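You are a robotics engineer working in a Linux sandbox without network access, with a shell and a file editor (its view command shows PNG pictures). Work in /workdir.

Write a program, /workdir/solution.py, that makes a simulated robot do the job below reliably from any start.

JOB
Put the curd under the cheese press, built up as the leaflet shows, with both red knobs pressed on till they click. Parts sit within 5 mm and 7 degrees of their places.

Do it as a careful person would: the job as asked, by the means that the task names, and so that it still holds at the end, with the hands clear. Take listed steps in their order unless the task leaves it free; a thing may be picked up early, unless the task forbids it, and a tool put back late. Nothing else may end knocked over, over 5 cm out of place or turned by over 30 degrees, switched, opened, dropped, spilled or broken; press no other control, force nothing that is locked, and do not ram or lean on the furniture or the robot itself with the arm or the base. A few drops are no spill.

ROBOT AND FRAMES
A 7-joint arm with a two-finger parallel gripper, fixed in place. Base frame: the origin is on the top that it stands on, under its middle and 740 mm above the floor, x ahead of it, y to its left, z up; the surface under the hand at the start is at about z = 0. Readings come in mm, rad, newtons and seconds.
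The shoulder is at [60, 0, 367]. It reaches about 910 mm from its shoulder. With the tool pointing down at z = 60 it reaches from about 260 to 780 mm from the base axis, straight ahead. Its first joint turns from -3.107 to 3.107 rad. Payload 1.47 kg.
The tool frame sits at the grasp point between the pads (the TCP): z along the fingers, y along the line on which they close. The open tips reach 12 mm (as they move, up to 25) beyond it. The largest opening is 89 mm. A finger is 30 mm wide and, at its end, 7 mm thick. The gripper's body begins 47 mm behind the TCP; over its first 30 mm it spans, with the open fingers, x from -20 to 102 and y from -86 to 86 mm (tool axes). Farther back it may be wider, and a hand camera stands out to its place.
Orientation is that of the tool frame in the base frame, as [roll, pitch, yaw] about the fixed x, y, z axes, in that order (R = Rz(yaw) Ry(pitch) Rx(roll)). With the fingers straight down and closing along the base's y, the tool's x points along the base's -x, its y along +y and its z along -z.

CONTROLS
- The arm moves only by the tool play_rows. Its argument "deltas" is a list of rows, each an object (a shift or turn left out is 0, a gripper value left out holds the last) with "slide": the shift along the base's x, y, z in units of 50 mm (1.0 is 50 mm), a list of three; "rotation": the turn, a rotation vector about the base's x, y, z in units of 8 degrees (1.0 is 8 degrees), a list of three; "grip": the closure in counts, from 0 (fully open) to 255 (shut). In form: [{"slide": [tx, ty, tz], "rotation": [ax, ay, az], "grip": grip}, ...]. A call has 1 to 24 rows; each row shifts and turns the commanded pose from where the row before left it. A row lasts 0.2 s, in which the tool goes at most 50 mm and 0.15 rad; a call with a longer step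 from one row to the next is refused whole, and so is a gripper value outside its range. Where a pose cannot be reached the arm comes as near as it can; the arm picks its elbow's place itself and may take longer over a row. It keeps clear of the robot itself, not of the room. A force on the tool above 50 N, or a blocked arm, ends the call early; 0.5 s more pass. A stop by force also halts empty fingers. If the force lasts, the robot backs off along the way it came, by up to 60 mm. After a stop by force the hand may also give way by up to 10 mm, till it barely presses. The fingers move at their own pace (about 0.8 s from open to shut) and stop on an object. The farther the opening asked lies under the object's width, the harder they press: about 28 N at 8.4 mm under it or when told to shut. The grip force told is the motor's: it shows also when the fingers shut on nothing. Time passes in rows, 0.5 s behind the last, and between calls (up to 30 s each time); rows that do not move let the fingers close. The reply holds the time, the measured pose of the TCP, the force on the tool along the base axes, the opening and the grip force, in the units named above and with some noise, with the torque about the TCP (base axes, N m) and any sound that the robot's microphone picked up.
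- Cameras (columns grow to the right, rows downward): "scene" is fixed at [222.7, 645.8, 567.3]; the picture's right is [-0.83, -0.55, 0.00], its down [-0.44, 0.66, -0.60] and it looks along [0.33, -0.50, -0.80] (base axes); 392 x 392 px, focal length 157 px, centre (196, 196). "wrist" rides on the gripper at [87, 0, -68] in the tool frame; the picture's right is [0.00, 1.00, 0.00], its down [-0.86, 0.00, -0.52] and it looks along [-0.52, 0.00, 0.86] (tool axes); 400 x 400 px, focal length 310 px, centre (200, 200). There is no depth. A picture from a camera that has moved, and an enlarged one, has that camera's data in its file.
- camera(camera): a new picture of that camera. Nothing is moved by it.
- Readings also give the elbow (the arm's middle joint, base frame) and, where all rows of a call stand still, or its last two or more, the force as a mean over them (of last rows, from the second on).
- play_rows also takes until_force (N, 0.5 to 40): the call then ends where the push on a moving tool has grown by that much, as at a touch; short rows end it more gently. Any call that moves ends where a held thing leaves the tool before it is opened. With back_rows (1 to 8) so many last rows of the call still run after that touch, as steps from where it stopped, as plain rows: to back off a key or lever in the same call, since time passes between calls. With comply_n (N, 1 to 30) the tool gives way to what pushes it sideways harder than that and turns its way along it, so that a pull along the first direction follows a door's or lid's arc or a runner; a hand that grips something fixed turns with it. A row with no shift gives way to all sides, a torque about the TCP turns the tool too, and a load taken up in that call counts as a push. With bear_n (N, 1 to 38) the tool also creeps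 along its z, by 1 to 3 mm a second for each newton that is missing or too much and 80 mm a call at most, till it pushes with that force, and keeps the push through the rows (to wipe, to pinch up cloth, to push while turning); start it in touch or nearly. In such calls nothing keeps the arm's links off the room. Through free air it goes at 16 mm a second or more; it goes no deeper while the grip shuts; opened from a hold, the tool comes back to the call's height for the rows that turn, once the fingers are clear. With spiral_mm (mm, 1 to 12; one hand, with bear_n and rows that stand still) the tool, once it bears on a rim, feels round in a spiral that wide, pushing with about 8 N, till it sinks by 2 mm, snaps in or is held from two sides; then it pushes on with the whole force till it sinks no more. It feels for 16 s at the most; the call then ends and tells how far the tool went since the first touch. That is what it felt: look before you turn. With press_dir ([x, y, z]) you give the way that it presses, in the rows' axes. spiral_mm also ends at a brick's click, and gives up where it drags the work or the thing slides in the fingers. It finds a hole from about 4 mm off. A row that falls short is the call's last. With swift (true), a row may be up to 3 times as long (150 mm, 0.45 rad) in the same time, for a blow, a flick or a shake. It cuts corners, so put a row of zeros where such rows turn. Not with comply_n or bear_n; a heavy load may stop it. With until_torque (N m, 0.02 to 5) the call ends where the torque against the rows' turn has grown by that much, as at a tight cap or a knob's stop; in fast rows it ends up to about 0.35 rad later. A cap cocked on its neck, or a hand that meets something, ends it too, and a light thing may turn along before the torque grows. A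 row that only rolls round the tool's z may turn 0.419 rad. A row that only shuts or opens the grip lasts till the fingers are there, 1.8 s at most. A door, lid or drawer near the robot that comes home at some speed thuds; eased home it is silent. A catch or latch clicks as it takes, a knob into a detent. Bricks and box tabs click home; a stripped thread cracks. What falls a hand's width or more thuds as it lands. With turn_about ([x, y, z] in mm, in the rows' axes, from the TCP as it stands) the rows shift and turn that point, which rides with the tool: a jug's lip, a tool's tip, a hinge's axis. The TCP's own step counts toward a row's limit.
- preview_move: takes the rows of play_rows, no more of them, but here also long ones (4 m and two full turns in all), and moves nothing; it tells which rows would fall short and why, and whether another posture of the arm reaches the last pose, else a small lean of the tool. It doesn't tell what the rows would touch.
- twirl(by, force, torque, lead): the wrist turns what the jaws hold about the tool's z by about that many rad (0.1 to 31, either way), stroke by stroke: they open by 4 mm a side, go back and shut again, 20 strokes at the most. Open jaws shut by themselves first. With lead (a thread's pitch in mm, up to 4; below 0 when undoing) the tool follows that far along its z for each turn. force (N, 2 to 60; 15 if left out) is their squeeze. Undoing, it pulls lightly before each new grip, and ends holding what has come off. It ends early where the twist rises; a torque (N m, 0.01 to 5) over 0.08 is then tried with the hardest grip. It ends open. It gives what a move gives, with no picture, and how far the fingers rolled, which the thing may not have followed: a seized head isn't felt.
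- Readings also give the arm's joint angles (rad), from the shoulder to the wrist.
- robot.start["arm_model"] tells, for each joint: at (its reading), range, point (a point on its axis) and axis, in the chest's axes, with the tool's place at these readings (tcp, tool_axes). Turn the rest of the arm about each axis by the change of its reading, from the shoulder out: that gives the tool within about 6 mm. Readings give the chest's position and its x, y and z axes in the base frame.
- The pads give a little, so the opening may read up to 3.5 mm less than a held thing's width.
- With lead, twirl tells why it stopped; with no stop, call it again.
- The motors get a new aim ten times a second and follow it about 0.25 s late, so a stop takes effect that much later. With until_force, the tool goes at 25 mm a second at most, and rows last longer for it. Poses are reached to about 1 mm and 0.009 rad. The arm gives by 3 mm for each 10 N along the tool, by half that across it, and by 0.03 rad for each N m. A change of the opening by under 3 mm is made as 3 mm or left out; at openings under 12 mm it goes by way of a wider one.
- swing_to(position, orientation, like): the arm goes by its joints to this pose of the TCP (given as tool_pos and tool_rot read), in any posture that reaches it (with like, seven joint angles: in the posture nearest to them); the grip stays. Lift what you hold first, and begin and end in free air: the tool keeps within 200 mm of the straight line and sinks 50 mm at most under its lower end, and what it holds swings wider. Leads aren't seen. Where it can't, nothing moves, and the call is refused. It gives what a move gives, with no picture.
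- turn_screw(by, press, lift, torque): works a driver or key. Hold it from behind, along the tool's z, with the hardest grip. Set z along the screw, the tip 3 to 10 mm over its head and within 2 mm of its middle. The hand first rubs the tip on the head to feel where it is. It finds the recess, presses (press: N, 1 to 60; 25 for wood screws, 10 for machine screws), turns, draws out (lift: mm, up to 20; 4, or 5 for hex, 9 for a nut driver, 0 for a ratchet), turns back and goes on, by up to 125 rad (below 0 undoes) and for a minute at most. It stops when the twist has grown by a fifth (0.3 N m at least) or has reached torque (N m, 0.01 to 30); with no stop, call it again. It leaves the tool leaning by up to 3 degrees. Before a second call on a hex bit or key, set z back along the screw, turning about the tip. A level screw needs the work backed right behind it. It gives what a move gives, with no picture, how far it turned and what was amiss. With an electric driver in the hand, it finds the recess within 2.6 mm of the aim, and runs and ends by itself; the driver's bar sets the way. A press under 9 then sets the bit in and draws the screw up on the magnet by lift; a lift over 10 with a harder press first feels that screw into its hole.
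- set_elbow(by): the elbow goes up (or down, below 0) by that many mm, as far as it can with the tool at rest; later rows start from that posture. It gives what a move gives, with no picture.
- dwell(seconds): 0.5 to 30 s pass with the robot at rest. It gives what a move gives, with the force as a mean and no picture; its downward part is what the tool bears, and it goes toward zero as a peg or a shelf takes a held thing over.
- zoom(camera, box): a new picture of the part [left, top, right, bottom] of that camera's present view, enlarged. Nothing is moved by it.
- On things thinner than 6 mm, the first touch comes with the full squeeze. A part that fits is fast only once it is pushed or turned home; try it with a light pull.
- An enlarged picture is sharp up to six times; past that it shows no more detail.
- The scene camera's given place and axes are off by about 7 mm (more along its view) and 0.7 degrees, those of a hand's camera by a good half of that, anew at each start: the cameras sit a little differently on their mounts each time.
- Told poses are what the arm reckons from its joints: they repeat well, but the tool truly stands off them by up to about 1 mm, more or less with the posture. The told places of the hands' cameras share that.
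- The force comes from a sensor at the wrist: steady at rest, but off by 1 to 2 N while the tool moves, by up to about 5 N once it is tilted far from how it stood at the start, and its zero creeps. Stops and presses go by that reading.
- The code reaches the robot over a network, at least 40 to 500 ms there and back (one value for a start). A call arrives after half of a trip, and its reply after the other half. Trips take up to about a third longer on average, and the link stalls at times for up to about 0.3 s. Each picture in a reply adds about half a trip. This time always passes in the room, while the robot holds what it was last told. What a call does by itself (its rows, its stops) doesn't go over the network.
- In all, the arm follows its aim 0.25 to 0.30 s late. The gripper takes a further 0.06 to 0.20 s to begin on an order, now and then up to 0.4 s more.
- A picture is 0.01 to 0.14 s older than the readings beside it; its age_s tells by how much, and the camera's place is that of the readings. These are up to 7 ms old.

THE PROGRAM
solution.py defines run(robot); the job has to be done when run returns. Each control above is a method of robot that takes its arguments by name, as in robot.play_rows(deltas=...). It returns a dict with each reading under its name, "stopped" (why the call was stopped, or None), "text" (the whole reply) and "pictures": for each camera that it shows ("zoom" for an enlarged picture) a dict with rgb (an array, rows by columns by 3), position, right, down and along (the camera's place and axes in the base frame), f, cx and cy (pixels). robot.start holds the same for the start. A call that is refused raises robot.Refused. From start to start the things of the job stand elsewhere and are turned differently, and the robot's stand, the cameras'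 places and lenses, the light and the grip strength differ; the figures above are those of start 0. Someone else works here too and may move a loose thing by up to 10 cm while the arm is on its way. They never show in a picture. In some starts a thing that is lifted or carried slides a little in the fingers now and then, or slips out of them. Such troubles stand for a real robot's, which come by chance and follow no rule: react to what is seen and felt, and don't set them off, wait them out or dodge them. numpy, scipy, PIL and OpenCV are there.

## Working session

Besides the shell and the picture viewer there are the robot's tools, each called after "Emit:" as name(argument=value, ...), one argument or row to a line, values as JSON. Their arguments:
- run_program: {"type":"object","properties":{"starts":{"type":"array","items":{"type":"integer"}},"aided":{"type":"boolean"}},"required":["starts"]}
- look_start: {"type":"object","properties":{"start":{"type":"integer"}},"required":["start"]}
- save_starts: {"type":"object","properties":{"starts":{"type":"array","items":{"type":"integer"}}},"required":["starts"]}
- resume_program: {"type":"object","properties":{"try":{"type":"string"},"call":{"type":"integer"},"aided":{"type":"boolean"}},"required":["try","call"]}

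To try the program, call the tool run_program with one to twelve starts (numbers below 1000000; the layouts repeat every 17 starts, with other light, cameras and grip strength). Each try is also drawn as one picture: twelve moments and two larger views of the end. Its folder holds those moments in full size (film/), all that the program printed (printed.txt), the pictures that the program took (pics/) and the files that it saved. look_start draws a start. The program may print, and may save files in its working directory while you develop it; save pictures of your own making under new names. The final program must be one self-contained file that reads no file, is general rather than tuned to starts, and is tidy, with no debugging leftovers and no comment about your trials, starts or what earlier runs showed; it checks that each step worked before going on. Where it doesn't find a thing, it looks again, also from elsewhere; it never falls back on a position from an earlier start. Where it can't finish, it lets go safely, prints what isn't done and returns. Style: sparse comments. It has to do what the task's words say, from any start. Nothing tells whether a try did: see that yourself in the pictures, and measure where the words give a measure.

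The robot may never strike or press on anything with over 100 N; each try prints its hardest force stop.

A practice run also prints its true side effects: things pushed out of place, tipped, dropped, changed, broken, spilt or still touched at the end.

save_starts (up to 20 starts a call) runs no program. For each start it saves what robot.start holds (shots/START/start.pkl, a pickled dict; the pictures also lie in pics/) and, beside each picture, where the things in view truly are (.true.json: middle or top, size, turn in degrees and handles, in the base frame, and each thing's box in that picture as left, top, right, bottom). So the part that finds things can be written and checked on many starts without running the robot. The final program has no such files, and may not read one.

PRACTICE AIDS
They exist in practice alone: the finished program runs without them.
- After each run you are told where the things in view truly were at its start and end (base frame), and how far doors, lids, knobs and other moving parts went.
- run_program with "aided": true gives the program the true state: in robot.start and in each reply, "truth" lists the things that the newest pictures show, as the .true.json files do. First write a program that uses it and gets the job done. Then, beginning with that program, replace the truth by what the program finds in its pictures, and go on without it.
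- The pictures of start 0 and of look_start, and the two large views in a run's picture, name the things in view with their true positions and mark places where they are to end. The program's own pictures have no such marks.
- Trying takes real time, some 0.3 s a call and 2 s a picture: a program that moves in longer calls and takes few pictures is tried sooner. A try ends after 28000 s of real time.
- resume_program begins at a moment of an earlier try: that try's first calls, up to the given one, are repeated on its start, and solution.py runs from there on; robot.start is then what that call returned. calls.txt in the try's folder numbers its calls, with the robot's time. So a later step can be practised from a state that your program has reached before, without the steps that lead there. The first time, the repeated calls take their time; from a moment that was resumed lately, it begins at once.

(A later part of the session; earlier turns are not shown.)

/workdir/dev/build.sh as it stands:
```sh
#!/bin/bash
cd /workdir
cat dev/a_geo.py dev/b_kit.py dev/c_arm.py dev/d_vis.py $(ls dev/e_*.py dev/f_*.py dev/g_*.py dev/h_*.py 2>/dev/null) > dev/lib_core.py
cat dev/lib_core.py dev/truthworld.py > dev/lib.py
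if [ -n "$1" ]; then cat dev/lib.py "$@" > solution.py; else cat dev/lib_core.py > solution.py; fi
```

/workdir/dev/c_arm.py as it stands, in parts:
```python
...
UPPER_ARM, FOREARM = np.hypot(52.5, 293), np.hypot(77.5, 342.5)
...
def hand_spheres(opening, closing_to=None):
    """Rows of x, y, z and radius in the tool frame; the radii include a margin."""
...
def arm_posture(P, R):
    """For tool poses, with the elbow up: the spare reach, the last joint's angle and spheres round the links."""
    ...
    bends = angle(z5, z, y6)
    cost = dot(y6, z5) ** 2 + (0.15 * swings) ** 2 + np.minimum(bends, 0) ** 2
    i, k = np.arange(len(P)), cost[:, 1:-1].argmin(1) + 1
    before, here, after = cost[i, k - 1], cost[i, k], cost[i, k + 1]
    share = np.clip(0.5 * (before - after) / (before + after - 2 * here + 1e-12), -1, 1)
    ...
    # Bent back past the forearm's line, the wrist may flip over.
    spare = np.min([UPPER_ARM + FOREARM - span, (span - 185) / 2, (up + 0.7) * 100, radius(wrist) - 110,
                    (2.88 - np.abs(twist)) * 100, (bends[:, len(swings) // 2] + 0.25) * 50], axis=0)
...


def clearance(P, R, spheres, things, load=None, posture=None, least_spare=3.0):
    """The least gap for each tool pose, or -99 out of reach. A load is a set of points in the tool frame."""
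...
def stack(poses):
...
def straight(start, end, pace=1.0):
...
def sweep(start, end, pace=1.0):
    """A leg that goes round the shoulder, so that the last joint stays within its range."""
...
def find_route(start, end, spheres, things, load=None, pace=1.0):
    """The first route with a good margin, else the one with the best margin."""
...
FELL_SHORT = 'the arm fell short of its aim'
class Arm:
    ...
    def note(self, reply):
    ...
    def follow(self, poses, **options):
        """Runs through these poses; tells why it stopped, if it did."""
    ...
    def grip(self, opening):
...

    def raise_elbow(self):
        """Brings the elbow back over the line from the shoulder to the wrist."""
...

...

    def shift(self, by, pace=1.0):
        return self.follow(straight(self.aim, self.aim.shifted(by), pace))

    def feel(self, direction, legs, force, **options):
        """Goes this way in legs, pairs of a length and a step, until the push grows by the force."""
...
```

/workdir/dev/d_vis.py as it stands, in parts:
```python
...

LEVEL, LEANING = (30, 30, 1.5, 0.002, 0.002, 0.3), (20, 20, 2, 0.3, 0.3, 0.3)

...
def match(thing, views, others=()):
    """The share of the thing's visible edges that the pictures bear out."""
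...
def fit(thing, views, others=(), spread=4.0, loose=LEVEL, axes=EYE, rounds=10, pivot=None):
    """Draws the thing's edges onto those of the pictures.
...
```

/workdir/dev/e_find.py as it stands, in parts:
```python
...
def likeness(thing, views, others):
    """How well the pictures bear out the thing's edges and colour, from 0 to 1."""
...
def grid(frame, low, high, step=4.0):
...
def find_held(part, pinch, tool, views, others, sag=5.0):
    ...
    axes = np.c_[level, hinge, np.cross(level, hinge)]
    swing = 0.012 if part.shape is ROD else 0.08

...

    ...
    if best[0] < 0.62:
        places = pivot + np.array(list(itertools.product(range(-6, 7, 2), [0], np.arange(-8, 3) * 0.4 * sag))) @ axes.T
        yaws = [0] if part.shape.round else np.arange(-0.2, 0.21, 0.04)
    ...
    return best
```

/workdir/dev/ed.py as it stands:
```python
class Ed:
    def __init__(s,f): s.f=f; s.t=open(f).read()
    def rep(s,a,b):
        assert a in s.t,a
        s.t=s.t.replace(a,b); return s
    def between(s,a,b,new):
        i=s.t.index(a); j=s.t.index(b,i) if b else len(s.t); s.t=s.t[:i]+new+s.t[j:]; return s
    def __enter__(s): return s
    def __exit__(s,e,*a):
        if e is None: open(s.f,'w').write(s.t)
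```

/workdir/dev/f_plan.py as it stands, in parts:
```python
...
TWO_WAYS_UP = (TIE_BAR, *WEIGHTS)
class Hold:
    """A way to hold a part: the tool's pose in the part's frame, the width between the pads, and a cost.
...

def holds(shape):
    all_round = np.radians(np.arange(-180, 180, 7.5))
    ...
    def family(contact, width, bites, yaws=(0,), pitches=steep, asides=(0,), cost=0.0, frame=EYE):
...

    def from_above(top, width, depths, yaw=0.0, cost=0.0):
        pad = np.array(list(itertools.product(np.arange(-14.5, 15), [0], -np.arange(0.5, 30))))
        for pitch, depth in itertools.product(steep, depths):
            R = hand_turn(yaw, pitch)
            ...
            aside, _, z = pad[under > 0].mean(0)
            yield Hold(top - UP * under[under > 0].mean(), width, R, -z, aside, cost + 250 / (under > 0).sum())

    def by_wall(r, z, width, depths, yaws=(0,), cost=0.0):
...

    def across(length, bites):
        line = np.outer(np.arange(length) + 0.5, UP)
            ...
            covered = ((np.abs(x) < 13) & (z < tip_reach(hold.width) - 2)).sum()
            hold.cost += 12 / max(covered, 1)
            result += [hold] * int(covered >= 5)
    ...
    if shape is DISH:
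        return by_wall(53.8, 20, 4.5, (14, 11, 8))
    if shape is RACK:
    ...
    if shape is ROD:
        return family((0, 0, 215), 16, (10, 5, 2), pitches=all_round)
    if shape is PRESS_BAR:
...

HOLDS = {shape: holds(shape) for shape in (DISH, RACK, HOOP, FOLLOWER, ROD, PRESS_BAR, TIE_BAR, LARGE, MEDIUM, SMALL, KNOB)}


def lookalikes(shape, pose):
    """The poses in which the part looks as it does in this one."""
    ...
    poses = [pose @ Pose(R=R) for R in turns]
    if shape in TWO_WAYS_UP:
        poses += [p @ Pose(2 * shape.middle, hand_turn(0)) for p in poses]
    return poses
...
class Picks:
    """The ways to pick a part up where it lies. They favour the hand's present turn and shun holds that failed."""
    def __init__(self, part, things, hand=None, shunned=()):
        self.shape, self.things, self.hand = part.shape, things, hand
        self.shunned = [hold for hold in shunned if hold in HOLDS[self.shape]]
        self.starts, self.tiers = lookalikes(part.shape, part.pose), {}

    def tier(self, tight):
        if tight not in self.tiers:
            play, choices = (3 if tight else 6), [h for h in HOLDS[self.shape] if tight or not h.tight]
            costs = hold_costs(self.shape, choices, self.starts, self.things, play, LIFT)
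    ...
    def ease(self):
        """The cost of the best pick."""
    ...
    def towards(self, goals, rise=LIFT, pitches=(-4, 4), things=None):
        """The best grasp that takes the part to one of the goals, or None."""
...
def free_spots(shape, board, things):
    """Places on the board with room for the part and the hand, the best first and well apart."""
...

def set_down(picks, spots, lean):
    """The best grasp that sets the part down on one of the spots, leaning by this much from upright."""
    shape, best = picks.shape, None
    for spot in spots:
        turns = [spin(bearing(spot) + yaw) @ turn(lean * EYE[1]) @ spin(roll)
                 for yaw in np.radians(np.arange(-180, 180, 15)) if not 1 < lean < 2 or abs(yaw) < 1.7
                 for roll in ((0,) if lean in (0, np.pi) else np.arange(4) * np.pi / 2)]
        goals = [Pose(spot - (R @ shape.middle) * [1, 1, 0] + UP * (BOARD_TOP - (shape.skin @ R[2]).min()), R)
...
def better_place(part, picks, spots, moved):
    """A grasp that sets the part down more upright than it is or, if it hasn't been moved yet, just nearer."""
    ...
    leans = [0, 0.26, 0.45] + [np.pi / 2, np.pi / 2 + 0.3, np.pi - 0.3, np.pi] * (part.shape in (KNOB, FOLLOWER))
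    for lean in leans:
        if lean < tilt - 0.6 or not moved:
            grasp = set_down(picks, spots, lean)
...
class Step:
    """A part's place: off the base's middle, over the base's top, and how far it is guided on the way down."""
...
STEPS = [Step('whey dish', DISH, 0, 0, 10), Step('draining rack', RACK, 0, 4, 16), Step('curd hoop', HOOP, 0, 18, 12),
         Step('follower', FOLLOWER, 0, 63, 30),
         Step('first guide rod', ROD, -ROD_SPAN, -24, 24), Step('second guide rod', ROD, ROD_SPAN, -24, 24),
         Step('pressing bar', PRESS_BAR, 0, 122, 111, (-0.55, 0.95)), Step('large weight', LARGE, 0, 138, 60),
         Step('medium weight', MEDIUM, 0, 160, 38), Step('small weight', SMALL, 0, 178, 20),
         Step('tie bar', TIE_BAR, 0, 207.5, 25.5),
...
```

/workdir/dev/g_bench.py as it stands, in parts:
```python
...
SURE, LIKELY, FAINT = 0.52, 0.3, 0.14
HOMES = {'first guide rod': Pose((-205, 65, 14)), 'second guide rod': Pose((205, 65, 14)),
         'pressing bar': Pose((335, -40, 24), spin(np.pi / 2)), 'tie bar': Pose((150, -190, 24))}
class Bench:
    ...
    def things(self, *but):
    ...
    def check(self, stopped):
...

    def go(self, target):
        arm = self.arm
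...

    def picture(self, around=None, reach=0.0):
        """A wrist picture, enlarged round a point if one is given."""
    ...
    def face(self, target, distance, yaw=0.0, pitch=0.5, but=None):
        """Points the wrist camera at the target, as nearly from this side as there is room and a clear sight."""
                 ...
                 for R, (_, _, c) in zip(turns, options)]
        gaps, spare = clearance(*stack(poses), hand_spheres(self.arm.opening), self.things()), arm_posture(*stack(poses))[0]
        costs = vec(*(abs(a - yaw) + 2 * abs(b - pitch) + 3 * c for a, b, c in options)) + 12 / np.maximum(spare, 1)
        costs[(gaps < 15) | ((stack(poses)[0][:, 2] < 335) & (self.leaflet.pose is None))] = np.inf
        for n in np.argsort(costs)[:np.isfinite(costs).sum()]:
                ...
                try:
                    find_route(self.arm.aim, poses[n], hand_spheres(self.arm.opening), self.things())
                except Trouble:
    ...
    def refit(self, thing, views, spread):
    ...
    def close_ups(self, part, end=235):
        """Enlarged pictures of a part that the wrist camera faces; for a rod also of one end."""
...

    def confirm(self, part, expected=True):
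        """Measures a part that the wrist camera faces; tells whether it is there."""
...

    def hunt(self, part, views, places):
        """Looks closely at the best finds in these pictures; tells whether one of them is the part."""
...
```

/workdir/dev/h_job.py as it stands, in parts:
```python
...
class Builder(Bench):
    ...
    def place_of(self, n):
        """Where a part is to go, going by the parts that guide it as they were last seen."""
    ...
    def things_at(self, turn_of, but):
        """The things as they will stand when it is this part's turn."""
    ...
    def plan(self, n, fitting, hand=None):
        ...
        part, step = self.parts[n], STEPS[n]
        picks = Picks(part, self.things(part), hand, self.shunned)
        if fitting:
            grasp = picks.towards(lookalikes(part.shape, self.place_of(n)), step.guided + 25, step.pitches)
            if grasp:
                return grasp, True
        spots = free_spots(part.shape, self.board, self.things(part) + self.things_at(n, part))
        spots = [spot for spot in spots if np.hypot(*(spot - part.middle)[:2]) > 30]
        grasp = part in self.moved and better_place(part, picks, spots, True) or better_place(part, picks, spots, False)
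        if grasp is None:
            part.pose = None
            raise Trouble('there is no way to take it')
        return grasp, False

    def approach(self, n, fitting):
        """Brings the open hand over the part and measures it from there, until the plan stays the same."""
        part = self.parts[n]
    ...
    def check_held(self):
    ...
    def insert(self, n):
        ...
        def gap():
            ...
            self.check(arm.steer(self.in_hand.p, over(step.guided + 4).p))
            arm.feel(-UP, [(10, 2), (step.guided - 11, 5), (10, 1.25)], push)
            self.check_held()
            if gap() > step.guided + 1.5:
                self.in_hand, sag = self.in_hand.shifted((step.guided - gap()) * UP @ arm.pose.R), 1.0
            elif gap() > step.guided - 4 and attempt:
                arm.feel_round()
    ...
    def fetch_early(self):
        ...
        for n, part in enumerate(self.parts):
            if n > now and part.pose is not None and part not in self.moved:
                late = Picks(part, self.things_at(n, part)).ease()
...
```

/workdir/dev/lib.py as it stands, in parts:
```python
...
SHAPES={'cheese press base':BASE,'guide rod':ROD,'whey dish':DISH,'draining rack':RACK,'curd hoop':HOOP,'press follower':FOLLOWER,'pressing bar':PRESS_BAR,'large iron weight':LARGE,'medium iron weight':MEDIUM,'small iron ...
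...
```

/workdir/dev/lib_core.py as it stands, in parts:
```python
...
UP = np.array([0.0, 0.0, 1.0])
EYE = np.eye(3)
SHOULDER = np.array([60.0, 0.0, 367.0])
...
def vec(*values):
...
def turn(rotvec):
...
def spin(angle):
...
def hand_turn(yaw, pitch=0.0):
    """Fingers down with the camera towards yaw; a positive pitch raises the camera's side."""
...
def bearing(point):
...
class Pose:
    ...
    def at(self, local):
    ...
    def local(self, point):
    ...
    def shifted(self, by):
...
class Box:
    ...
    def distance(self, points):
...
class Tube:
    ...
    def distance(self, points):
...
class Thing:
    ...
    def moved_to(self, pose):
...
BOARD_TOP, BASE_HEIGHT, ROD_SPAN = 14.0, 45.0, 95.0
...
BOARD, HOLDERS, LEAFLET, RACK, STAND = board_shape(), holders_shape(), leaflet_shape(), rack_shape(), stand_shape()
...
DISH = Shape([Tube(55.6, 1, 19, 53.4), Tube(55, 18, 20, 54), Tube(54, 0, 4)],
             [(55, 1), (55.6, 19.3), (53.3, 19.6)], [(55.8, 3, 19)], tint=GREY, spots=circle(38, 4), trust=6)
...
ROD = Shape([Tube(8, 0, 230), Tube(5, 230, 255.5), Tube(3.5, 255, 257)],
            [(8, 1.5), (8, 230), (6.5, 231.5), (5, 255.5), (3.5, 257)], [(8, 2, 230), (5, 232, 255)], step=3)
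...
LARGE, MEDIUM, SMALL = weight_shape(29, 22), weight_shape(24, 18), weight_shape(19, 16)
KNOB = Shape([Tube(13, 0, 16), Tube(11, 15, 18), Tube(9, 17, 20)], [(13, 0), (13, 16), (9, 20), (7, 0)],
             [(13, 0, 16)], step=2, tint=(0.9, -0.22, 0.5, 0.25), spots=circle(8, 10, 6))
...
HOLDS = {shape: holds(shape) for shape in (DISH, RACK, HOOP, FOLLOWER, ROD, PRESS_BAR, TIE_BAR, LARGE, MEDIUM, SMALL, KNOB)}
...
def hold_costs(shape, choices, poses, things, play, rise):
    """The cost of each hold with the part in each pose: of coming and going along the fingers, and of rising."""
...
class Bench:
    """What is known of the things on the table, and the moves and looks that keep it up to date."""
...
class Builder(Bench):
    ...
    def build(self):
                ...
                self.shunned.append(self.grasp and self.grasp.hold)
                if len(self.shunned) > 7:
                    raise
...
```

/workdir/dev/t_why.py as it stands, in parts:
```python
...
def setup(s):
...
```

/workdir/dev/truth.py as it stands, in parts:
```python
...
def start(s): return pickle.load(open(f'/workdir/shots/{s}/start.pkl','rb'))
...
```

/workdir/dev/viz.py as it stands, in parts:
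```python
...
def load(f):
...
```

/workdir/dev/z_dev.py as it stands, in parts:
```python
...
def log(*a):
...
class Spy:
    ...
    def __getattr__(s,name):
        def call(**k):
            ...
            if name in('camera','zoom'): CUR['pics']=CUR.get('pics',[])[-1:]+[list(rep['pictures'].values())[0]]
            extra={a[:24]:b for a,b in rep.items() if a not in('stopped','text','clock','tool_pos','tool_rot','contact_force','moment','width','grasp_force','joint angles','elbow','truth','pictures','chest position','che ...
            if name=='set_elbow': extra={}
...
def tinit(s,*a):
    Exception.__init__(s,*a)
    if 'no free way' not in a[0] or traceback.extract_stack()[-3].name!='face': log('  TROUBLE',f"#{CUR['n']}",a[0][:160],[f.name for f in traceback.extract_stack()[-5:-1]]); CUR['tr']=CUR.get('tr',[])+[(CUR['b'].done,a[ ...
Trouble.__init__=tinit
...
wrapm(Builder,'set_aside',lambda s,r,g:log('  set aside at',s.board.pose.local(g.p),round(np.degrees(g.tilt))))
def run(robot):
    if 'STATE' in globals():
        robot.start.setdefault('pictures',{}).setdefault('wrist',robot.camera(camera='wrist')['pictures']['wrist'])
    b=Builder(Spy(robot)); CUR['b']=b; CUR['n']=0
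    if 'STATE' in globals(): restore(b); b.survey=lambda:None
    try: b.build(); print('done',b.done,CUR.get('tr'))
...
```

```bash
cd /workdir/dev; python - <<'E'
import pickle,numpy as np
np.set_printoptions(precision=2,suppress=True,linewidth=200)
D=pickle.load(open('../runs/022_start0/probe.pkl','rb'))
for i,d in enumerate(D):
    if abs(d[0][2])>1.0 or d[1]>95: print(i,np.array(d[0]),round(d[1]),round(d[2]))
E
```

```text
64 [-0.74 -0.57 -0.73  2.48 -0.5   1.09  1.05] 117 -21
109 [-0.55  0.64 -0.63  2.04  0.74  0.55 -0.59] 100 -19
124 [-1.58 -0.53  0.62  1.94  0.25  1.65 -1.43] 108 -16
162 [-0.11 -0.68 -1.77  2.93 -0.06  0.13 -1.62] 212 -71
163 [ 0.08 -0.15 -1.64  2.81  1.28  0.5  -2.55] 46 -4
164 [ 0.07 -0.16 -1.64  2.81  1.28  0.5  -2.54] 47 -3
165 [ 0.13 -0.21 -1.73  2.81  1.23  0.49 -2.56] 60 -6
166 [ 0.5  -0.07 -2.09  2.8   1.33  0.62 -2.61] 18 0
167 [ 0.67  0.74 -2.5   2.93  1.38  1.36 -2.36] 134 -27
168 [ 1.26  0.6  -3.03  2.95  1.21  1.01 -2.27] 20 0
169 [ 0.71  1.13 -2.87  2.88  1.36  1.63 -1.95] 126 -14
170 [ 0.83  1.1  -2.94  2.89  1.32  1.53 -1.93] 93 -7
171 [ 1.01  1.08 -3.04  2.9   1.25  1.38 -1.9 ] 45 -2
172 [ 0.98  1.09 -3.03  2.89  1.27  1.41 -1.88] 52 -1
176 [-0.11 -0.58 -1.62  2.92  0.5   0.18 -2.01] 176 -49
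177 [-0.03 -0.12 -1.54  2.82  1.3   0.55 -2.56] 34 -2
178 [-0.03 -0.12 -1.54  2.82  1.29  0.55 -2.56] 34 -2
179 [ 0.14 -0.21 -1.75  2.81  1.23  0.49 -2.57] 61 -6
180 [ 0.44 -0.09 -2.03  2.8   1.32  0.6  -2.63] 23 -1
181 [ 0.64  0.74 -2.48  2.93  1.39  1.39 -2.37] 140 -29
182 [ 1.11  0.6  -2.9   2.94  1.24  1.09 -2.3 ] 43 -2
183 [ 1.11  0.6  -2.9   2.94  1.25  1.09 -2.3 ] 44 -3
184 [ 0.71  1.12 -2.88  2.88  1.35  1.64 -1.96] 121 -12
185 [ 0.74  1.11 -2.89  2.89  1.34  1.61 -1.96] 115 -11
186 [ 0.73  1.13 -2.9   2.88  1.35  1.62 -1.94] 115 -10
187 [ 0.86  1.11 -2.96  2.89  1.31  1.52 -1.92] 82 -5
188 [ 0.85  1.11 -2.96  2.89  1.31  1.52 -1.92] 82 -4
191 [-0.12 -0.59 -1.63  2.92  0.46  0.17 -1.99] 179 -52
192 [-0.05 -0.13 -1.53  2.82  1.29  0.53 -2.56] 40 -2
193 [-0.05 -0.14 -1.53  2.82  1.28  0.53 -2.55] 40 -2
194 [ 0.18 -0.19 -1.79  2.81  1.26  0.51 -2.6 ] 54 -5
195 [ 0.18 -0.19 -1.78  2.81  1.26  0.51 -2.6 ] 54 -5
196 [ 0.54  0.8  -2.39  2.93  1.42  1.48 -2.4 ] 166 -41
197 [ 1.05  0.61 -2.85  2.95  1.27  1.12 -2.32] 53 -3
198 [ 1.05  0.62 -2.85  2.95  1.27  1.12 -2.32] 54 -4
199 [ 0.73  1.13 -2.88  2.9   1.35  1.62 -1.96] 121 -13
200 [ 0.86  1.1  -2.96  2.9   1.31  1.51 -1.94] 84 -5
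201 [ 0.86  1.11 -2.96  2.9   1.31  1.51 -1.94] 86 -6
202 [ 0.82  1.12 -2.94  2.89  1.32  1.54 -1.93] 93 -7
203 [ 1.01  1.1  -3.05  2.9   1.26  1.39 -1.89] 42 -1
207 [-0.11 -0.58 -1.62  2.91  0.5   0.18 -2.01] 175 -49
208 [-0.02 -0.11 -1.56  2.81  1.3   0.56 -2.56] 32 -2
209 [-0.02 -0.11 -1.56  2.81  1.29  0.56 -2.56] 33 -2
210 [ 0.15 -0.22 -1.76  2.81  1.22  0.48 -2.58] 65 -6
211 [ 0.59 -0.08 -2.18  2.79  1.33  0.62 -2.64] 18 0
212 [ 0.69  0.72 -2.52  2.93  1.38  1.35 -2.37] 128 -24
213 [ 0.92  0.64 -2.73  2.94  1.31  1.2  -2.34] 78 -9
214 [ 1.09  0.6  -2.88  2.94  1.26  1.1  -2.31] 46 -3
215 [ 1.09  0.6  -2.88  2.94  1.26  1.1  -2.31] 48 -2
216 [ 0.7   1.12 -2.87  2.88  1.35  1.65 -1.96] 126 -13
217 [ 0.81  1.1  -2.93  2.89  1.32  1.55 -1.95] 95 -7
218 [ 1.    1.07 -3.04  2.9   1.25  1.4  -1.91] 45 -1
219 [ 0.97  1.09 -3.03  2.89  1.27  1.43 -1.89] 51 -2
235 [-2.45 -0.79  1.74  2.47  1.18  0.45 -0.14] 236 -90
236 [-2.62 -0.31  1.81  2.58 -0.01  0.14  0.73] 94 -14
237 [-2.67 -0.26  1.83  2.57 -0.23  0.15  0.9 ] 77 -9
333 [-2.23  0.38  1.16  2.83  0.16  0.01 -1.39] 118 -20
384 [-0.17  0.73 -0.64  1.92  0.26  0.36  0.7 ] 109 -22
```

```bash
cd /workdir/dev; cat > /tmp/e3.py <<'E'
from ed import Ed
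with Ed('c_arm.py') as e:
    e.rep("(span - 185) / 2","(span - 205) / 3")
    e.between("    def raise_elbow(self):","    def shift(self, by","""    def elbow_aside(self):
        joints = self.reply['joint angles']
        return UPPER_ARM * abs(np.sin(joints[1]) * np.sin(joints[2]))

    def raise_elbow(self):
        for _ in range(3):
            elbow = vec(*self.reply['elbow'])
            if self.elbow_aside() < 30 or np.linalg.norm(self.note(self.robot.set_elbow(by=80))['elbow'] - elbow) < 20:
                break

    def wrist_flipped(self):
        joints = self.reply['joint angles']
        return joints[5] < 0 and abs(joints[4]) > 1.5

    def tangled(self):
        return self.wrist_flipped() or abs(self.reply['joint angles'][2]) > 1.7

    def travel(self, route):
        \"\"\"Follows a route in stretches, since the elbow drifts aside on long ones.\"\"\"
        flipped = self.wrist_flipped()
        for first in range(0, len(route), 6):
            stopped = self.follow(route[first:first + 6])
            if stopped:
                return stopped
            self.raise_elbow()
            if self.wrist_flipped() and not flipped or self.elbow_aside() > 150:
                return FELL_SHORT
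        return None

    def untangle(self, height, route_to):
        \"\"\"Rises over everything and swings the joints back into their plain posture.\"\"\"
        heading = float(bearing(self.pose.p))
        plain = [Pose(SHOULDER * [1, 1, 0] + spin(heading) @ vec(reach, 0, height + 30), hand_turn(heading))
                 for reach in (470, 420, 520, 380)]
        if not self.wrist_flipped():
            self.travel(route_to(plain[0]))
        for _ in range(4):
            rise = height - self.aim.p[2]
            if rise > 20:
                R = turn(-rise / 450 * spin(heading)[:, 1]) @ self.aim.R @ spin(-0.2 * self.reply['joint angles'][6])
                self.travel(straight(self.aim, Pose(self.aim.p + UP * rise, R), 0.7))
        for pose in plain:
            try:
                self.note(self.robot.swing_to(position=pose.p.tolist(), orientation=[np.pi, 0, heading],
                                              like=[heading, 0, 0, 1.7, 0, 1.45, 0]))
                self.aim = self.pose
                return
            except self.robot.Refused:
                self.travel(sweep(self.aim, pose, 0.7))

""")
with Ed('g_bench.py') as e:
    e.between("    def go(self, target):","    def picture","""    def route_to(self, target):
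        arm = self.arm
        load = self.in_hand.at(self.held.shape.skin) if self.held else None
        if self.held and self.droop:
            load = np.vstack([load, load - self.droop * arm.pose.R[2]])
        return find_route(arm.aim, target, hand_spheres(arm.opening), self.things(), load, 0.75 if self.held else 1.0)

    def go(self, target):
        for attempt in range(4):
            if self.arm.tangled() or attempt == 2:
                self.arm.untangle(430 + (self.held.shape.reach / 2 if self.held else 0), self.route_to)
            stopped = self.arm.travel(self.route_to(target))
            if stopped != FELL_SHORT:
                break
        self.check(stopped)

""")
    e.rep("find_route(self.arm.aim, poses[n], hand_spheres(self.arm.opening), self.things())","self.route_to(poses[n])")
    e.rep("""        gaps, spare = clearance(*stack(poses), hand_spheres(self.arm.opening), self.things()), arm_posture(*stack(poses))[0]
        costs = vec(*(abs(a - yaw) + 2 * abs(b - pitch) + 3 * c for a, b, c in options)) + 12 / np.maximum(spare, 1)
""","""        gaps, spare = clearance(*stack(poses), hand_spheres(self.arm.opening), self.things()), arm_posture(*stack(poses))[0]
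        costs = vec(*(abs(a - yaw) + 2 * abs(b - pitch) + 3 * c for a, b, c in options)) + 20 / np.maximum(spare, 1)
""")
with Ed('f_plan.py') as e:
    e.rep("""    def from_above(top, width, depths, yaw=0.0, cost=0.0):
""","""    def from_above(top, width, depths, yaw=0.0, cost=0.0):
        \"\"\"Holds over a top edge; the less of the pads they cover, the more they cost.\"\"\"
""")
    e.rep("""            yield Hold(top - UP * under[under > 0].mean(), width, R, -z, aside, cost + 250 / (under > 0).sum())
""","""            shortfall = 30 * depths[0] / (under > 0).sum() - 1
            yield Hold(top - UP * under[under > 0].mean(), width, R, -z, aside,
                       cost + 0.6 + shortfall * (8 if shape is DISH else 2))
""")
    e.rep("by_wall(53.8, 20, 4.5, (14, 11, 8))","by_wall(53.8, 20, 4.5, (14.5, 12, 9))")
E
PYTHONPATH=. python /tmp/e3.py; ./build.sh; cat t_why.py; cat > t_dish.py <<'E'
from t_why import *
for s in range(17):
    W,board,base,parts,goals=setup(s); o=f'{s}'; fixed=[t for t in W if t not in parts]
    for k in range(3):
        p=parts[k]; w=fixed+[q.moved_to(g) if n<k else q for n,(q,g) in enumerate(zip(parts,goals)) if n!=k]
        g=Picks(p,w).towards(lookalikes(p.shape,goals[k]),STEPS[k].guided+25,STEPS[k].pitches)
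        top=14 if k==1 and g and g.hold.width==5 else p.shape.height
        o+=f' | c{g.cost:.0f} h{g.hold.cost:.1f} p{np.degrees(g.hold.pitch):.0f} mean depth{top-g.hold.contact[2]:.1f} w{g.hold.width}' if g else ' | none'
    print(o,flush=True)
E
python t_dish.py
```

```text
from viz import *
import sys
Ls=pickle.load(open('layouts.pkl','rb'))
def setup(s):
    W=truth_world(Ls[s]); board=W[0]; base=[t for t in W if t.shape is BASE][0]; W.append(Thing('stand',STAND,Pose())); parts=[]
    for st in STEPS:
        parts.append(min([t for t in W if t.shape is st.shape and t not in parts],key=lambda t:base.pose.local(t.middle)[0]))
    if s==8: k=parts[11]; R=leaning_to([t for t in W if t.shape is LEAFLET][0].pose.R@unit(vec(.57,-.82,0))); k.pose=Pose(k.middle-R@KNOB.middle,R)
    return W,board,base,parts,[Pose(base.pose.at([st.x,0,45+st.seat]),W[0].pose.R) for st in STEPS]
if __name__=='__main__':
  for s,j in ((3,12),(4,12),(6,12),(7,7),(8,11),(12,12),(14,12),(15,11),(15,12)):
    W,board,base,parts,goals=setup(s); p=parts[j]; L=[t for t in W if t.shape is LEAFLET][0]
    print(s,j,'B',board.pose.local(p.middle),'axis',p.pose.axis@board.pose.R,'leaf',L.pose.local(p.middle),'robot',board.pose.local(SHOULDER)[:2],'r',round(radius(p.middle)))
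    for k in (4,6,7):
        for q,g in zip(parts[:k],goals): q.pose=g
        O=[t for t in W if t is not p]; C=[(h,a@h.tool) for h in HOLDS[p.shape] for a in lookalikes(p.shape,p.pose)]; C=[c for c in C if c[1].R[2,2]<-0.2]
        sp=hand_spheres(opening_for(C[0][0].width,3),C[0][0].width); P,R=stack([c[1] for c in C])
        g=clearance(P,R,sp,O); g2=clearance(P-85*R[:,:,2],R,sp,O); g3=clearance(P+30*UP,R,sp,O); n=np.minimum(np.minimum(g,g2),g3).argmax(); T=C[n][1]
        pts=np.vstack([T.at(sp[:,:3]),arm_posture(P[n:n+1],R[n:n+1])[2][0]]); rad=np.r_[sp[:,3],arm_posture(P[n:n+1],R[n:n+1])[3]]
        d=sorted([((t.distance(pts)-rad).min().round(1),t.name[:12],int((t.distance(pts)-rad).argmin())) for t in O])[:3]
        print('   k',k,'gaps',g[n].round(1),g2[n].round(1),g3[n].round(1),'tilt',round(np.degrees(np.arccos(-R[n,2,2]))),'cam',round(np.degrees(np.arcsin(R[n,2,0]))),[(float(a),b,c) for a,b,c in d])
0 | c22 h6.5 p-30 mean depth4.9 w4.5 | c8 h1.1 p0 mean depth4.0 w5 | c4 h0.8 p-7 mean depth10.1 w6
1 | c9 h1.7 p-7 mean depth6.4 w4.5 | c9 h1.1 p0 mean depth4.0 w5 | c4 h0.8 p-7 mean depth10.1 w6
2 | c13 h3.1 p15 mean depth5.6 w4.5 | c32 h18.6 p-30 mean depth2.4 w6 | c4 h0.6 p0 mean depth11.0 w6
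3 | c13 h3.1 p-15 mean depth5.6 w4.5 | c9 h1.1 p0 mean depth4.0 w5 | c4 h0.8 p-7 mean depth10.1 w6
4 | c10 h1.7 p-7 mean depth6.4 w4.5 | c8 h1.1 p0 mean depth4.0 w5 | c4 h0.8 p-7 mean depth10.1 w6
5 | c8 h0.9 p0 mean depth7.5 w4.5 | c8 h1.1 p0 mean depth4.0 w5 | c4 h0.8 p-7 mean depth10.1 w6
6 | c12 h4.6 p-22 mean depth5.1 w4.5 | c8 h1.1 p0 mean depth4.0 w5 | c4 h0.8 p-7 mean depth10.1 w6
7 | c14 h4.6 p-22 mean depth5.1 w4.5 | c9 h1.1 p0 mean depth4.0 w5 | c4 h0.8 p-7 mean depth10.1 w6
8 | c8 h0.9 p0 mean depth7.5 w4.5 | c8 h1.1 p0 mean depth4.0 w5 | c4 h0.8 p-7 mean depth10.1 w6
9 | c11 h3.1 p-15 mean depth5.6 w4.5 | c9 h1.1 p0 mean depth4.0 w5 | c4 h0.8 p-7 mean depth10.1 w6
10 | c21 h8.2 p38 mean depth4.9 w4.5 | c21 h11.7 p15 mean depth2.4 w6 | c4 h0.6 p0 mean depth11.0 w6
11 | c8 h0.9 p0 mean depth7.5 w4.5 | c14 h1.8 p7 mean depth3.1 w5 | c4 h0.6 p0 mean depth11.0 w6
12 | c11 h3.1 p-15 mean depth5.6 w4.5 | c8 h1.1 p0 mean depth4.0 w5 | c4 h0.8 p-7 mean depth10.1 w6
13 | c10 h1.7 p-7 mean depth6.4 w4.5 | c9 h1.1 p0 mean depth4.0 w5 | c4 h0.8 p-7 mean depth10.1 w6
14 | c17 h6.5 p-30 mean depth4.9 w4.5 | c8 h1.1 p0 mean depth4.0 w5 | c4 h0.8 p-7 mean depth10.1 w6
15 | c9 h1.7 p-7 mean depth6.4 w4.5 | c8 h1.1 p0 mean depth4.0 w5 | c4 h0.8 p-7 mean depth10.1 w6
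16 | c15 h4.6 p-22 mean depth5.1 w4.5 | c10 h1.1 p0 mean depth4.0 w5 | c4 h0.8 p-7 mean depth10.1 w6
```

```bash
cd /workdir/dev; cat > /tmp/e4.py <<'E'
from ed import Ed
with Ed('f_plan.py') as e:
    e.rep("(8 if shape is DISH else 2)","(8 if shape is DISH else 4)")
    e.rep("def across(length, bites):","def across(length, bites, cost=0.0):")
    e.rep("hold.cost += 12 / max(covered, 1)","hold.cost += cost + 12 / max(covered, 1)")
    e.rep("return family((0, 0, 215), 16, (10, 5, 2), pitches=all_round)","return family((0, 0, 215), 16, (10, 5, 2)) + across(230, (5, 2, -1), 4)")
    e.rep("""        turns = [spin(bearing(spot) + yaw) @ turn(lean * EYE[1]) @ spin(roll)
                 for yaw in np.radians(np.arange(-180, 180, 15)) if not 1 < lean < 2 or abs(yaw) < 1.7
                 for roll in""","""        turns = [spin(bearing(spot) + yaw) @ turn(lean * EYE[1]) @ spin(roll) for yaw in yaws
                 for roll in""")
    e.rep("""    shape, best = picks.shape, None
    for spot in spots:
""","""    shape, best, yaws = picks.shape, None, np.radians(np.arange(-180, 180, 15))
    if 1 < lean < 2:
        yaws = yaws[np.abs(yaws) > 2.3 if shape is ROD else np.abs(yaws) < 1.7]
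    for spot in spots:
""")
    e.rep("""    for lean in leans:
""","""    for lean in [np.pi / 2] if part.shape is ROD else leans:
""")
    e.rep("Step('first guide rod', ROD, -ROD_SPAN, -24, 24), Step('second guide rod', ROD, ROD_SPAN, -24, 24),",
          "Step('first guide rod', ROD, -ROD_SPAN, -24, 24, (-0.7, 0.7)),\n         Step('second guide rod', ROD, ROD_SPAN, -24, 24, (-0.7, 0.7)),")
with Ed('e_find.py') as e:
    e.rep("swing = 0.012 if part.shape is ROD else 0.08","swing = 0.012 if part.shape is ROD and pinch[2] > 200 else 0.08")
    e.rep("np.arange(-8, 3) * 0.4 * sag","np.arange(-5, 3) * 0.4 * sag")
with Ed('d_vis.py') as e:
    e.rep("LEVEL, LEANING = (30, 30, 1.5, 0.002, 0.002, 0.3), (20, 20, 2, 0.3, 0.3, 0.3)",
          "LEVEL, LEANING, PERCHED = (30, 30, 1.5, 0.002, 0.002, 0.3), (20, 20, 2, 0.3, 0.3, 0.3), (30, 30, 20, 0.4, 0.4, 0.4)")
with Ed('g_bench.py') as e:
    e.between("    def confirm(self","    def hunt(","""    def confirm(self, part, expected=True, earlier=()):
        \"\"\"Measures a part that the wrist camera faces; tells whether it is there.\"\"\"
        views, others = self.close_ups(part) + list(earlier), self.things(part)
        found = self.refit(part, views, 4)
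        if part.shape is KNOB or match(found, views, others) < 0.58:
            places = grid(Pose(part.middle), (-14, -14), (15, 15), 2)
            score, rival = self.spot(part, views, places, not expected or part.pose.tilt > 0.8, count=80, alike=80)
            if score > likeness(found, views, others) + 0.06 * (part.shape is not KNOB):
                found = rival
        if match(found, views, others) < 0.58:
            rivals = [fit(start, views, others, spread, PERCHED, rounds=16) for start in (part, found) for spread in (4, 10)]
            found = max([found, *rivals], key=lambda t: likeness(t, views, others) + 0.06 * (t is found))
        stayed = expected and np.linalg.norm(found.middle - part.middle) < 5
        sure = SURE if part.name in HOMES else SURE - 0.12
        there = likeness(found, views, others) > sure or match(found, views, others) > (LIKELY if stayed else 0.65)
        if there:
            part.pose = found.pose
        return there

    def verify(self, part, pose, expected):
        \"\"\"Looks closely, from two sides, whether the part is in or near this pose.\"\"\"
        part.pose, distance = pose, 150 + part.shape.reach
        earlier = self.close_ups(part) if self.face(part.middle, distance, 1.0, 0.2, part) else []
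        if not (self.face(part.middle, distance, -1.0, 0.2, part) and self.confirm(part, expected, earlier)):
            part.pose = None
        return part.pose is not None

""")
with Ed('h_job.py') as e:
    e.rep("""            arm.feel(-UP, [(10, 2), (step.guided - 11, 5), (10, 1.25)], push)
            self.check_held()
            if gap() > step.guided + 1.5:
                self.in_hand, sag = self.in_hand.shifted((step.guided - gap()) * UP @ arm.pose.R), 1.0
""","""            arm.feel(-UP, [(10, 2), (step.guided - 11, 5), (22, 1.25)], push)
            self.check_held()
            if not -2 < gap() < step.guided + 1.5:
                misjudged = np.clip(gap(), 0, step.guided) - gap()
                self.in_hand, sag = self.in_hand.shifted(misjudged * UP @ arm.pose.R), 1.0
""")
with Ed('z_dev.py') as e:
    e.rep("""    b=Builder(Spy(robot)); CUR['b']=b; CUR['n']=0
""","""    b=Builder(Spy(robot)); CUR['b']=b; CUR['n']=0; CUR['seed']=int(robot.start['pictures']['wrist']['rgb'].sum())
""")
    e.rep("'joints allow','mean force','stopped in row'","'joints allow','mean force','stopped in row','stops so far'")
E
PYTHONPATH=. python /tmp/e4.py; ./build.sh
cat > t_rod.py <<'E'
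from t_why import *
import time
rng=np.random.default_rng(0)
for s in map(int,sys.argv[1:]):
    W,board,base,parts,goals=setup(s); fixed=[t for t in W if t not in parts]; o=f'{s}'
    for trial in range(5):
        k=4+trial%2; p=parts[k]; w=fixed+[q.moved_to(g) if n<k else q for n,(q,g) in enumerate(zip(parts,goals)) if n!=k]
        while True:
            m=board.pose.at([(-1,1)[k-4]*rng.uniform(100,330),rng.uniform(-130,100),22.2]); R=spin(rng.uniform(0,6.3))@turn(np.pi/2*EYE[1]); q=p.moved_to(Pose(m-R@ROD.middle,R))
            if min(t.distance(q.pose.at(ROD.skin)).min() for t in w if t is not board)>1: break
        t0=time.time(); o+=' |'
        for n in range(3):
            P=Picks(q,w); g=P.towards(lookalikes(ROD,goals[k]),49,STEPS[k].pitches)
            if g: o+=f' direct c{g.cost:.0f} p{np.degrees(g.hold.pitch):.0f} z{g.hold.contact[2]:.0f}'; break
            g=better_place(q,P,free_spots(ROD,board,w),False)
            if not g: o+=f' none(ease {P.ease():.0f})'; break
            o+=f' stage c{g.cost:.0f} p{np.degrees(g.hold.pitch):.0f}'; q=q.moved_to(g.goal)
        o+=f' {time.time()-t0:.0f}s'
    print(o,flush=True)
E
nproc; for a in "0 1" "9 10" "12 16"; do python t_rod.py $a & done; wait
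```

```text
2
0 | stage c15 p82 direct c18 p-30 z215 2s | stage c15 p-98 stage c13 p-98 stage c13 p-98 3s | stage c15 p-98 stage c13 p-98 stage c13 p-98 3s | none(ease inf) 1s | stage c14 p-98 stage c13 p-98 stage c13 p-98 2s
12 | stage c16 p82 stage c14 p-98 stage c14 p-98 3s | direct c48 p-38 z115 1s | stage c20 p75 direct c18 p-30 z215 2s | stage c13 p-98 stage c13 p-98 stage c13 p-98 4s | stage c21 p-112 stage c14 p-98 stage c14 p-98 2s
9 | stage c16 p82 stage c14 p-98 stage c14 p-98 3s | stage c13 p-98 stage c13 p-98 stage c13 p-98 2s | stage c22 p68 stage c14 p-98 stage c14 p-98 3s | stage c14 p-98 stage c13 p-98 stage c13 p-98 3s | stage c17 p-98 stage c14 p-98 stage c14 p-98 3s
16 | direct c18 p-30 z215 1s | none(ease inf) 2s | stage c18 p75 stage c13 p-98 stage c13 p-98 3s | stage c13 p-98 stage c13 p-98 stage c13 p-98 3s | stage c24 p-105 stage c14 p-98 stage c13 p-98 3s
10 | stage c13 p-82 stage c13 p-98 stage c13 p-98 3s | stage c19 p75 stage c13 p-98 stage c13 p-98 3s | stage c15 p-98 stage c13 p-98 stage c13 p-98 3s | none(ease inf) 1s | direct c24 p-38 z115 1s
1 | stage c13 p-98 stage c13 p-98 stage c13 p-98 3s | stage c18 p-90 stage c13 p-98 stage c13 p-98 3s | stage c15 p90 stage c13 p-98 stage c13 p-98 3s | stage c13 p-98 stage c13 p-98 stage c13 p-98 3s | stage c14 p-98 stage c13 p-98 stage c13 p-98 2s
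```

```bash
cd /workdir/dev; awk '/PICK/{n=$3" "$4} /picked/{f=$0; sub(/.*force/,"",f); gsub(/[][]/,"",f); split(f,a," "); s[n]+=a[3]; c[n]++} END{for(k in s) if(c[k]>3) print k,s[k]/c[k]}' ../runs/020*/log.txt; cat > t_rod2.py <<'E'
from t_why import *
W,board,base,parts,goals=setup(5); w=[Thing('stand',STAND,Pose()),board]
H=[h for h in HOLDS[ROD] if h.contact[2]<200 and -0.7<h.pitch<0.7]; print(len(H),sorted({round(np.degrees(h.pitch)) for h in H}))
for r in range(350,760,50):
    o=f'{r} '
    for yaw in np.radians(np.arange(0,181,15)):
        m=SHOULDER*[1,1,0]+spin(0.7)@[r,0,22.2]; R=spin(0.7+yaw)@turn(np.pi/2*EYE[1])
        c=hold_costs(ROD,H,lookalikes(ROD,Pose(m-R@ROD.middle,R)),w,3,30)+vec(*(h.cost for h in H))[:,None]
        o+=f'{c.min():5.0f}'
    print(o)
E
python t_rod2.py
```

```text
first knob -0.3
large weight -4.1
first guide -1.28571
whey dish -1.38333
second guide -1.35714
draining rack -0.5
small weight -1.35714
pressing bar -1.81429
second knob -0.433333
tie bar -0.785714
medium weight -2.35714
curd hoop -3.08571
219 [-38, -30, -22, -15, -7, 0, 7, 15, 22, 30, 38]
350   inf  inf  inf  inf  inf  inf  inf  inf  inf  inf  inf  inf  inf
400   inf  inf  inf  inf   26   24   25  inf  inf  inf  inf  inf  inf
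450   inf  inf  inf   25   22   21   22   22  inf  inf  inf  inf  inf
500   inf  inf  inf  inf   21   20   20   20   26  inf  inf  inf  inf
550   inf  inf  inf  inf  inf   19   19   20   22  inf  inf  inf  inf
600   inf  inf  inf  inf  inf  inf   19   19   20  inf  inf  inf  inf
650   inf  inf  inf  inf  inf  inf   21   18   19  inf  inf  inf  inf
700   inf  inf  inf  inf  inf  inf  inf   19   19   28  inf  inf  inf
750   inf  inf  inf  inf  inf  inf  inf   21   16   15   20  inf  inf
```

```bash
cd /workdir/dev; cat > /tmp/e5.py <<'E'
from ed import Ed
with Ed('f_plan.py') as e:
    e.rep("def holds(shape):","def holds(shape, lying=False):")
    e.rep("def across(length, bites, cost=0.0):","def across(length, bites):")
    e.rep("hold.cost += cost + 12 / max(covered, 1)","hold.cost += 12 / max(covered, 1)")
    e.rep("return family((0, 0, 215), 16, (10, 5, 2)) + across(230, (5, 2, -1), 4)",
          "return across(230, (5, 2)) + across(130, (5,)) if lying else family((0, 0, 215), 16, (10, 5, 2))")
    e.rep("""TIE_BAR, LARGE, MEDIUM, SMALL, KNOB)}
""","""TIE_BAR, LARGE, MEDIUM, SMALL, KNOB)}
LYING_ROD_HOLDS = holds(ROD, True)
""")
    e.rep("""        self.shunned = [hold for hold in shunned if hold in HOLDS[self.shape]]
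""","""        self.holds = LYING_ROD_HOLDS if part.shape is ROD and part.pose.tilt > 0.5 else HOLDS[part.shape]
        self.shunned = [hold for hold in shunned if hold in self.holds]
""")
    e.rep("[h for h in HOLDS[self.shape] if tight or not h.tight]","[h for h in self.holds if tight or not h.tight]")
    e.rep("def set_down(picks, spots, lean):","def set_down(picks, spots, lean, useful=None):")
    e.rep("yaws[np.abs(yaws) > 2.3 if shape is ROD else np.abs(yaws) < 1.7]","yaws[np.abs(np.abs(yaws) - 1.57) < 0.3 if shape is ROD else np.abs(yaws) < 1.7]")
    e.rep("""        if shape in TWO_WAYS_UP:
            goals += [goal @""","""        if useful:
            goals = list(filter(useful, goals))
        if shape in TWO_WAYS_UP:
            goals += [goal @""")
    e.rep("    for lean in [np.pi / 2] if part.shape is ROD else leans:","    for lean in leans:")
with Ed('h_job.py') as e:
    e.between("        picks = Picks(part, self.things(part), hand, self.shunned)","        if grasp is None:","""        picks = Picks(part, self.things(part), hand, self.shunned)

        def direct(options):
            return options.towards(lookalikes(part.shape, self.place_of(n)), step.guided + 25, step.pitches)

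        grasp = fitting and direct(picks)
        if grasp:
            return grasp, True
        spots = free_spots(part.shape, self.board, self.things(part) + self.things_at(n, part))
        spots = [spot for spot in spots if np.hypot(*(spot - part.middle)[:2]) > 30]
        if part.shape is ROD:
            grasp = set_down(picks, spots, np.pi / 2, lambda goal: direct(Picks(part.moved_to(goal), picks.things)))
        else:
            grasp = part in self.moved and better_place(part, picks, spots, True) or better_place(part, picks, spots, False)
""")
    e.rep("if n > now and part.pose is not None and part not in self.moved:","if n > now and part.pose is not None and part not in self.moved and part.shape is not ROD:")
with Ed('t_rod.py') as e:
    e.rep("g=better_place(q,P,free_spots(ROD,board,w),False)","g=set_down(P,free_spots(ROD,board,w),np.pi/2,lambda goal:Picks(q.moved_to(goal),w).towards(lookalikes(ROD,goals[k]),49,STEPS[k].pitches))")
E
PYTHONPATH=. python /tmp/e5.py; ./build.sh; for a in "0 1 9" "10 12 16"; do python t_rod.py $a & done; wait
```

```text
0 | stage c9 p90 direct c13 p-38 z65 15s | direct c32 p-38 z65 2s | stage c9 p90 direct c13 p-38 z65 14s | stage c13 p82 direct c14 p-38 z65 14s | stage c8 p-90 direct c13 p-38 z65 14s
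10 | stage c10 p90 direct c20 p-38 z115 10s | stage c14 p90 direct c19 p-38 z115 45s | stage c9 p90 direct c20 p-38 z115 8s | direct c24 p-38 z65 2s | stage c11 p90 direct c20 p-38 z115 9s
12 | stage c10 p82 direct c23 p-38 z115 18s | direct c15 p-38 z65 0s | stage c13 p75 direct c23 p-38 z115 17s | stage c9 p-98 direct c18 p-38 z65 23s | stage c17 p-120 direct c17 p-38 z65 15s
1 | stage c11 p90 direct c21 p-38 z115 23s | stage c10 p-90 direct c16 p-38 z65 39s | stage c9 p90 direct c21 p-38 z115 20s | stage c11 p90 direct c21 p-38 z115 17s | stage c11 p90 direct c21 p-38 z115 23s
9 | stage c9 p-90 direct c17 p-38 z65 58s | direct c20 p-38 z65 1s | stage c12 p90 direct c25 p-38 z115 21s | stage c9 p-98 direct c14 p-38 z65 11s | stage c12 p82 direct c25 p-38 z115 23s
16 | stage c9 p-90 direct c15 p-38 z65 12s | none(ease inf) 114s | stage c12 p75 direct c22 p-38 z115 13s | stage c10 p-98 direct c21 p-38 z65 12s | stage c17 p-105 direct c15 p-38 z65 7s
```

```bash
cd /workdir/dev; cat > z_drop.py <<'E'
_t=Arm.travel; DROPPED=set(); EVERY=3
def travel(s,route):
    b=CUR['b']
    if b.held and b.done not in DROPPED and (b.done+CUR['seed'])%EVERY==0 and 'insert' in [f.name for f in traceback.extract_stack()] and len(route)>3:
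        DROPPED.add(b.done); f=min(1,np.random.default_rng(CUR['seed']+b.done).uniform(0.05,1.15)); st=_t(s,route[:int(np.ceil(f*len(route)))])
        if st: return st
        o=s.opening; s.grip(min(88,o+12)); s.grip(0); s.opening=o
        L=[t for t in s.robot.camera(camera='scene').get('truth',[]) if SHAPES.get(t['name']) is b.held.shape]
        at=b.board.pose.local((s.pose@b.in_hand).at(b.held.shape.middle)).round().tolist()
        txt=f"DROP {b.held.name} f{f:.2f} from {at} to {[(b.board.pose.local(vec(*t['centre'])).round().tolist(),t['tilt']) for t in L]}"; log(txt); CUR.setdefault('drops',[]).append(b.done)
        return 'left the tool'
    return _t(s,route)
Arm.travel=travel
_r=run
def run(robot): _r(robot); print('drops',CUR.get('drops'))
E
python - <<'E'
from ed import Ed
with Ed('z_dev.py') as e:
    e.rep("CUR['tr']=CUR.get('tr',[])+[(CUR['b'].done,a[0][:40])]","CUR['tr']=CUR.get('tr',[])+[f\"{CUR['b'].done}:{a[0][:22]}\"]*(a[0]!='left the tool')")
    e.rep("if len(self.shunned)","if len(self.shunned)") if 0 else None
    e.rep("def run(robot):","""_seek=Bench.seek
def seek(s,p):
    if sum('not found' in t for t in CUR.get('tr',[]))>=2: raise SystemError('gave up seeking')
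    return _seek(s,p)
Bench.seek=seek
def run(robot):""")
E
./build.sh dev/z_dev.py dev/z_drop.py; cd ..; python -c "import solution"
```

```text
(no output)
```

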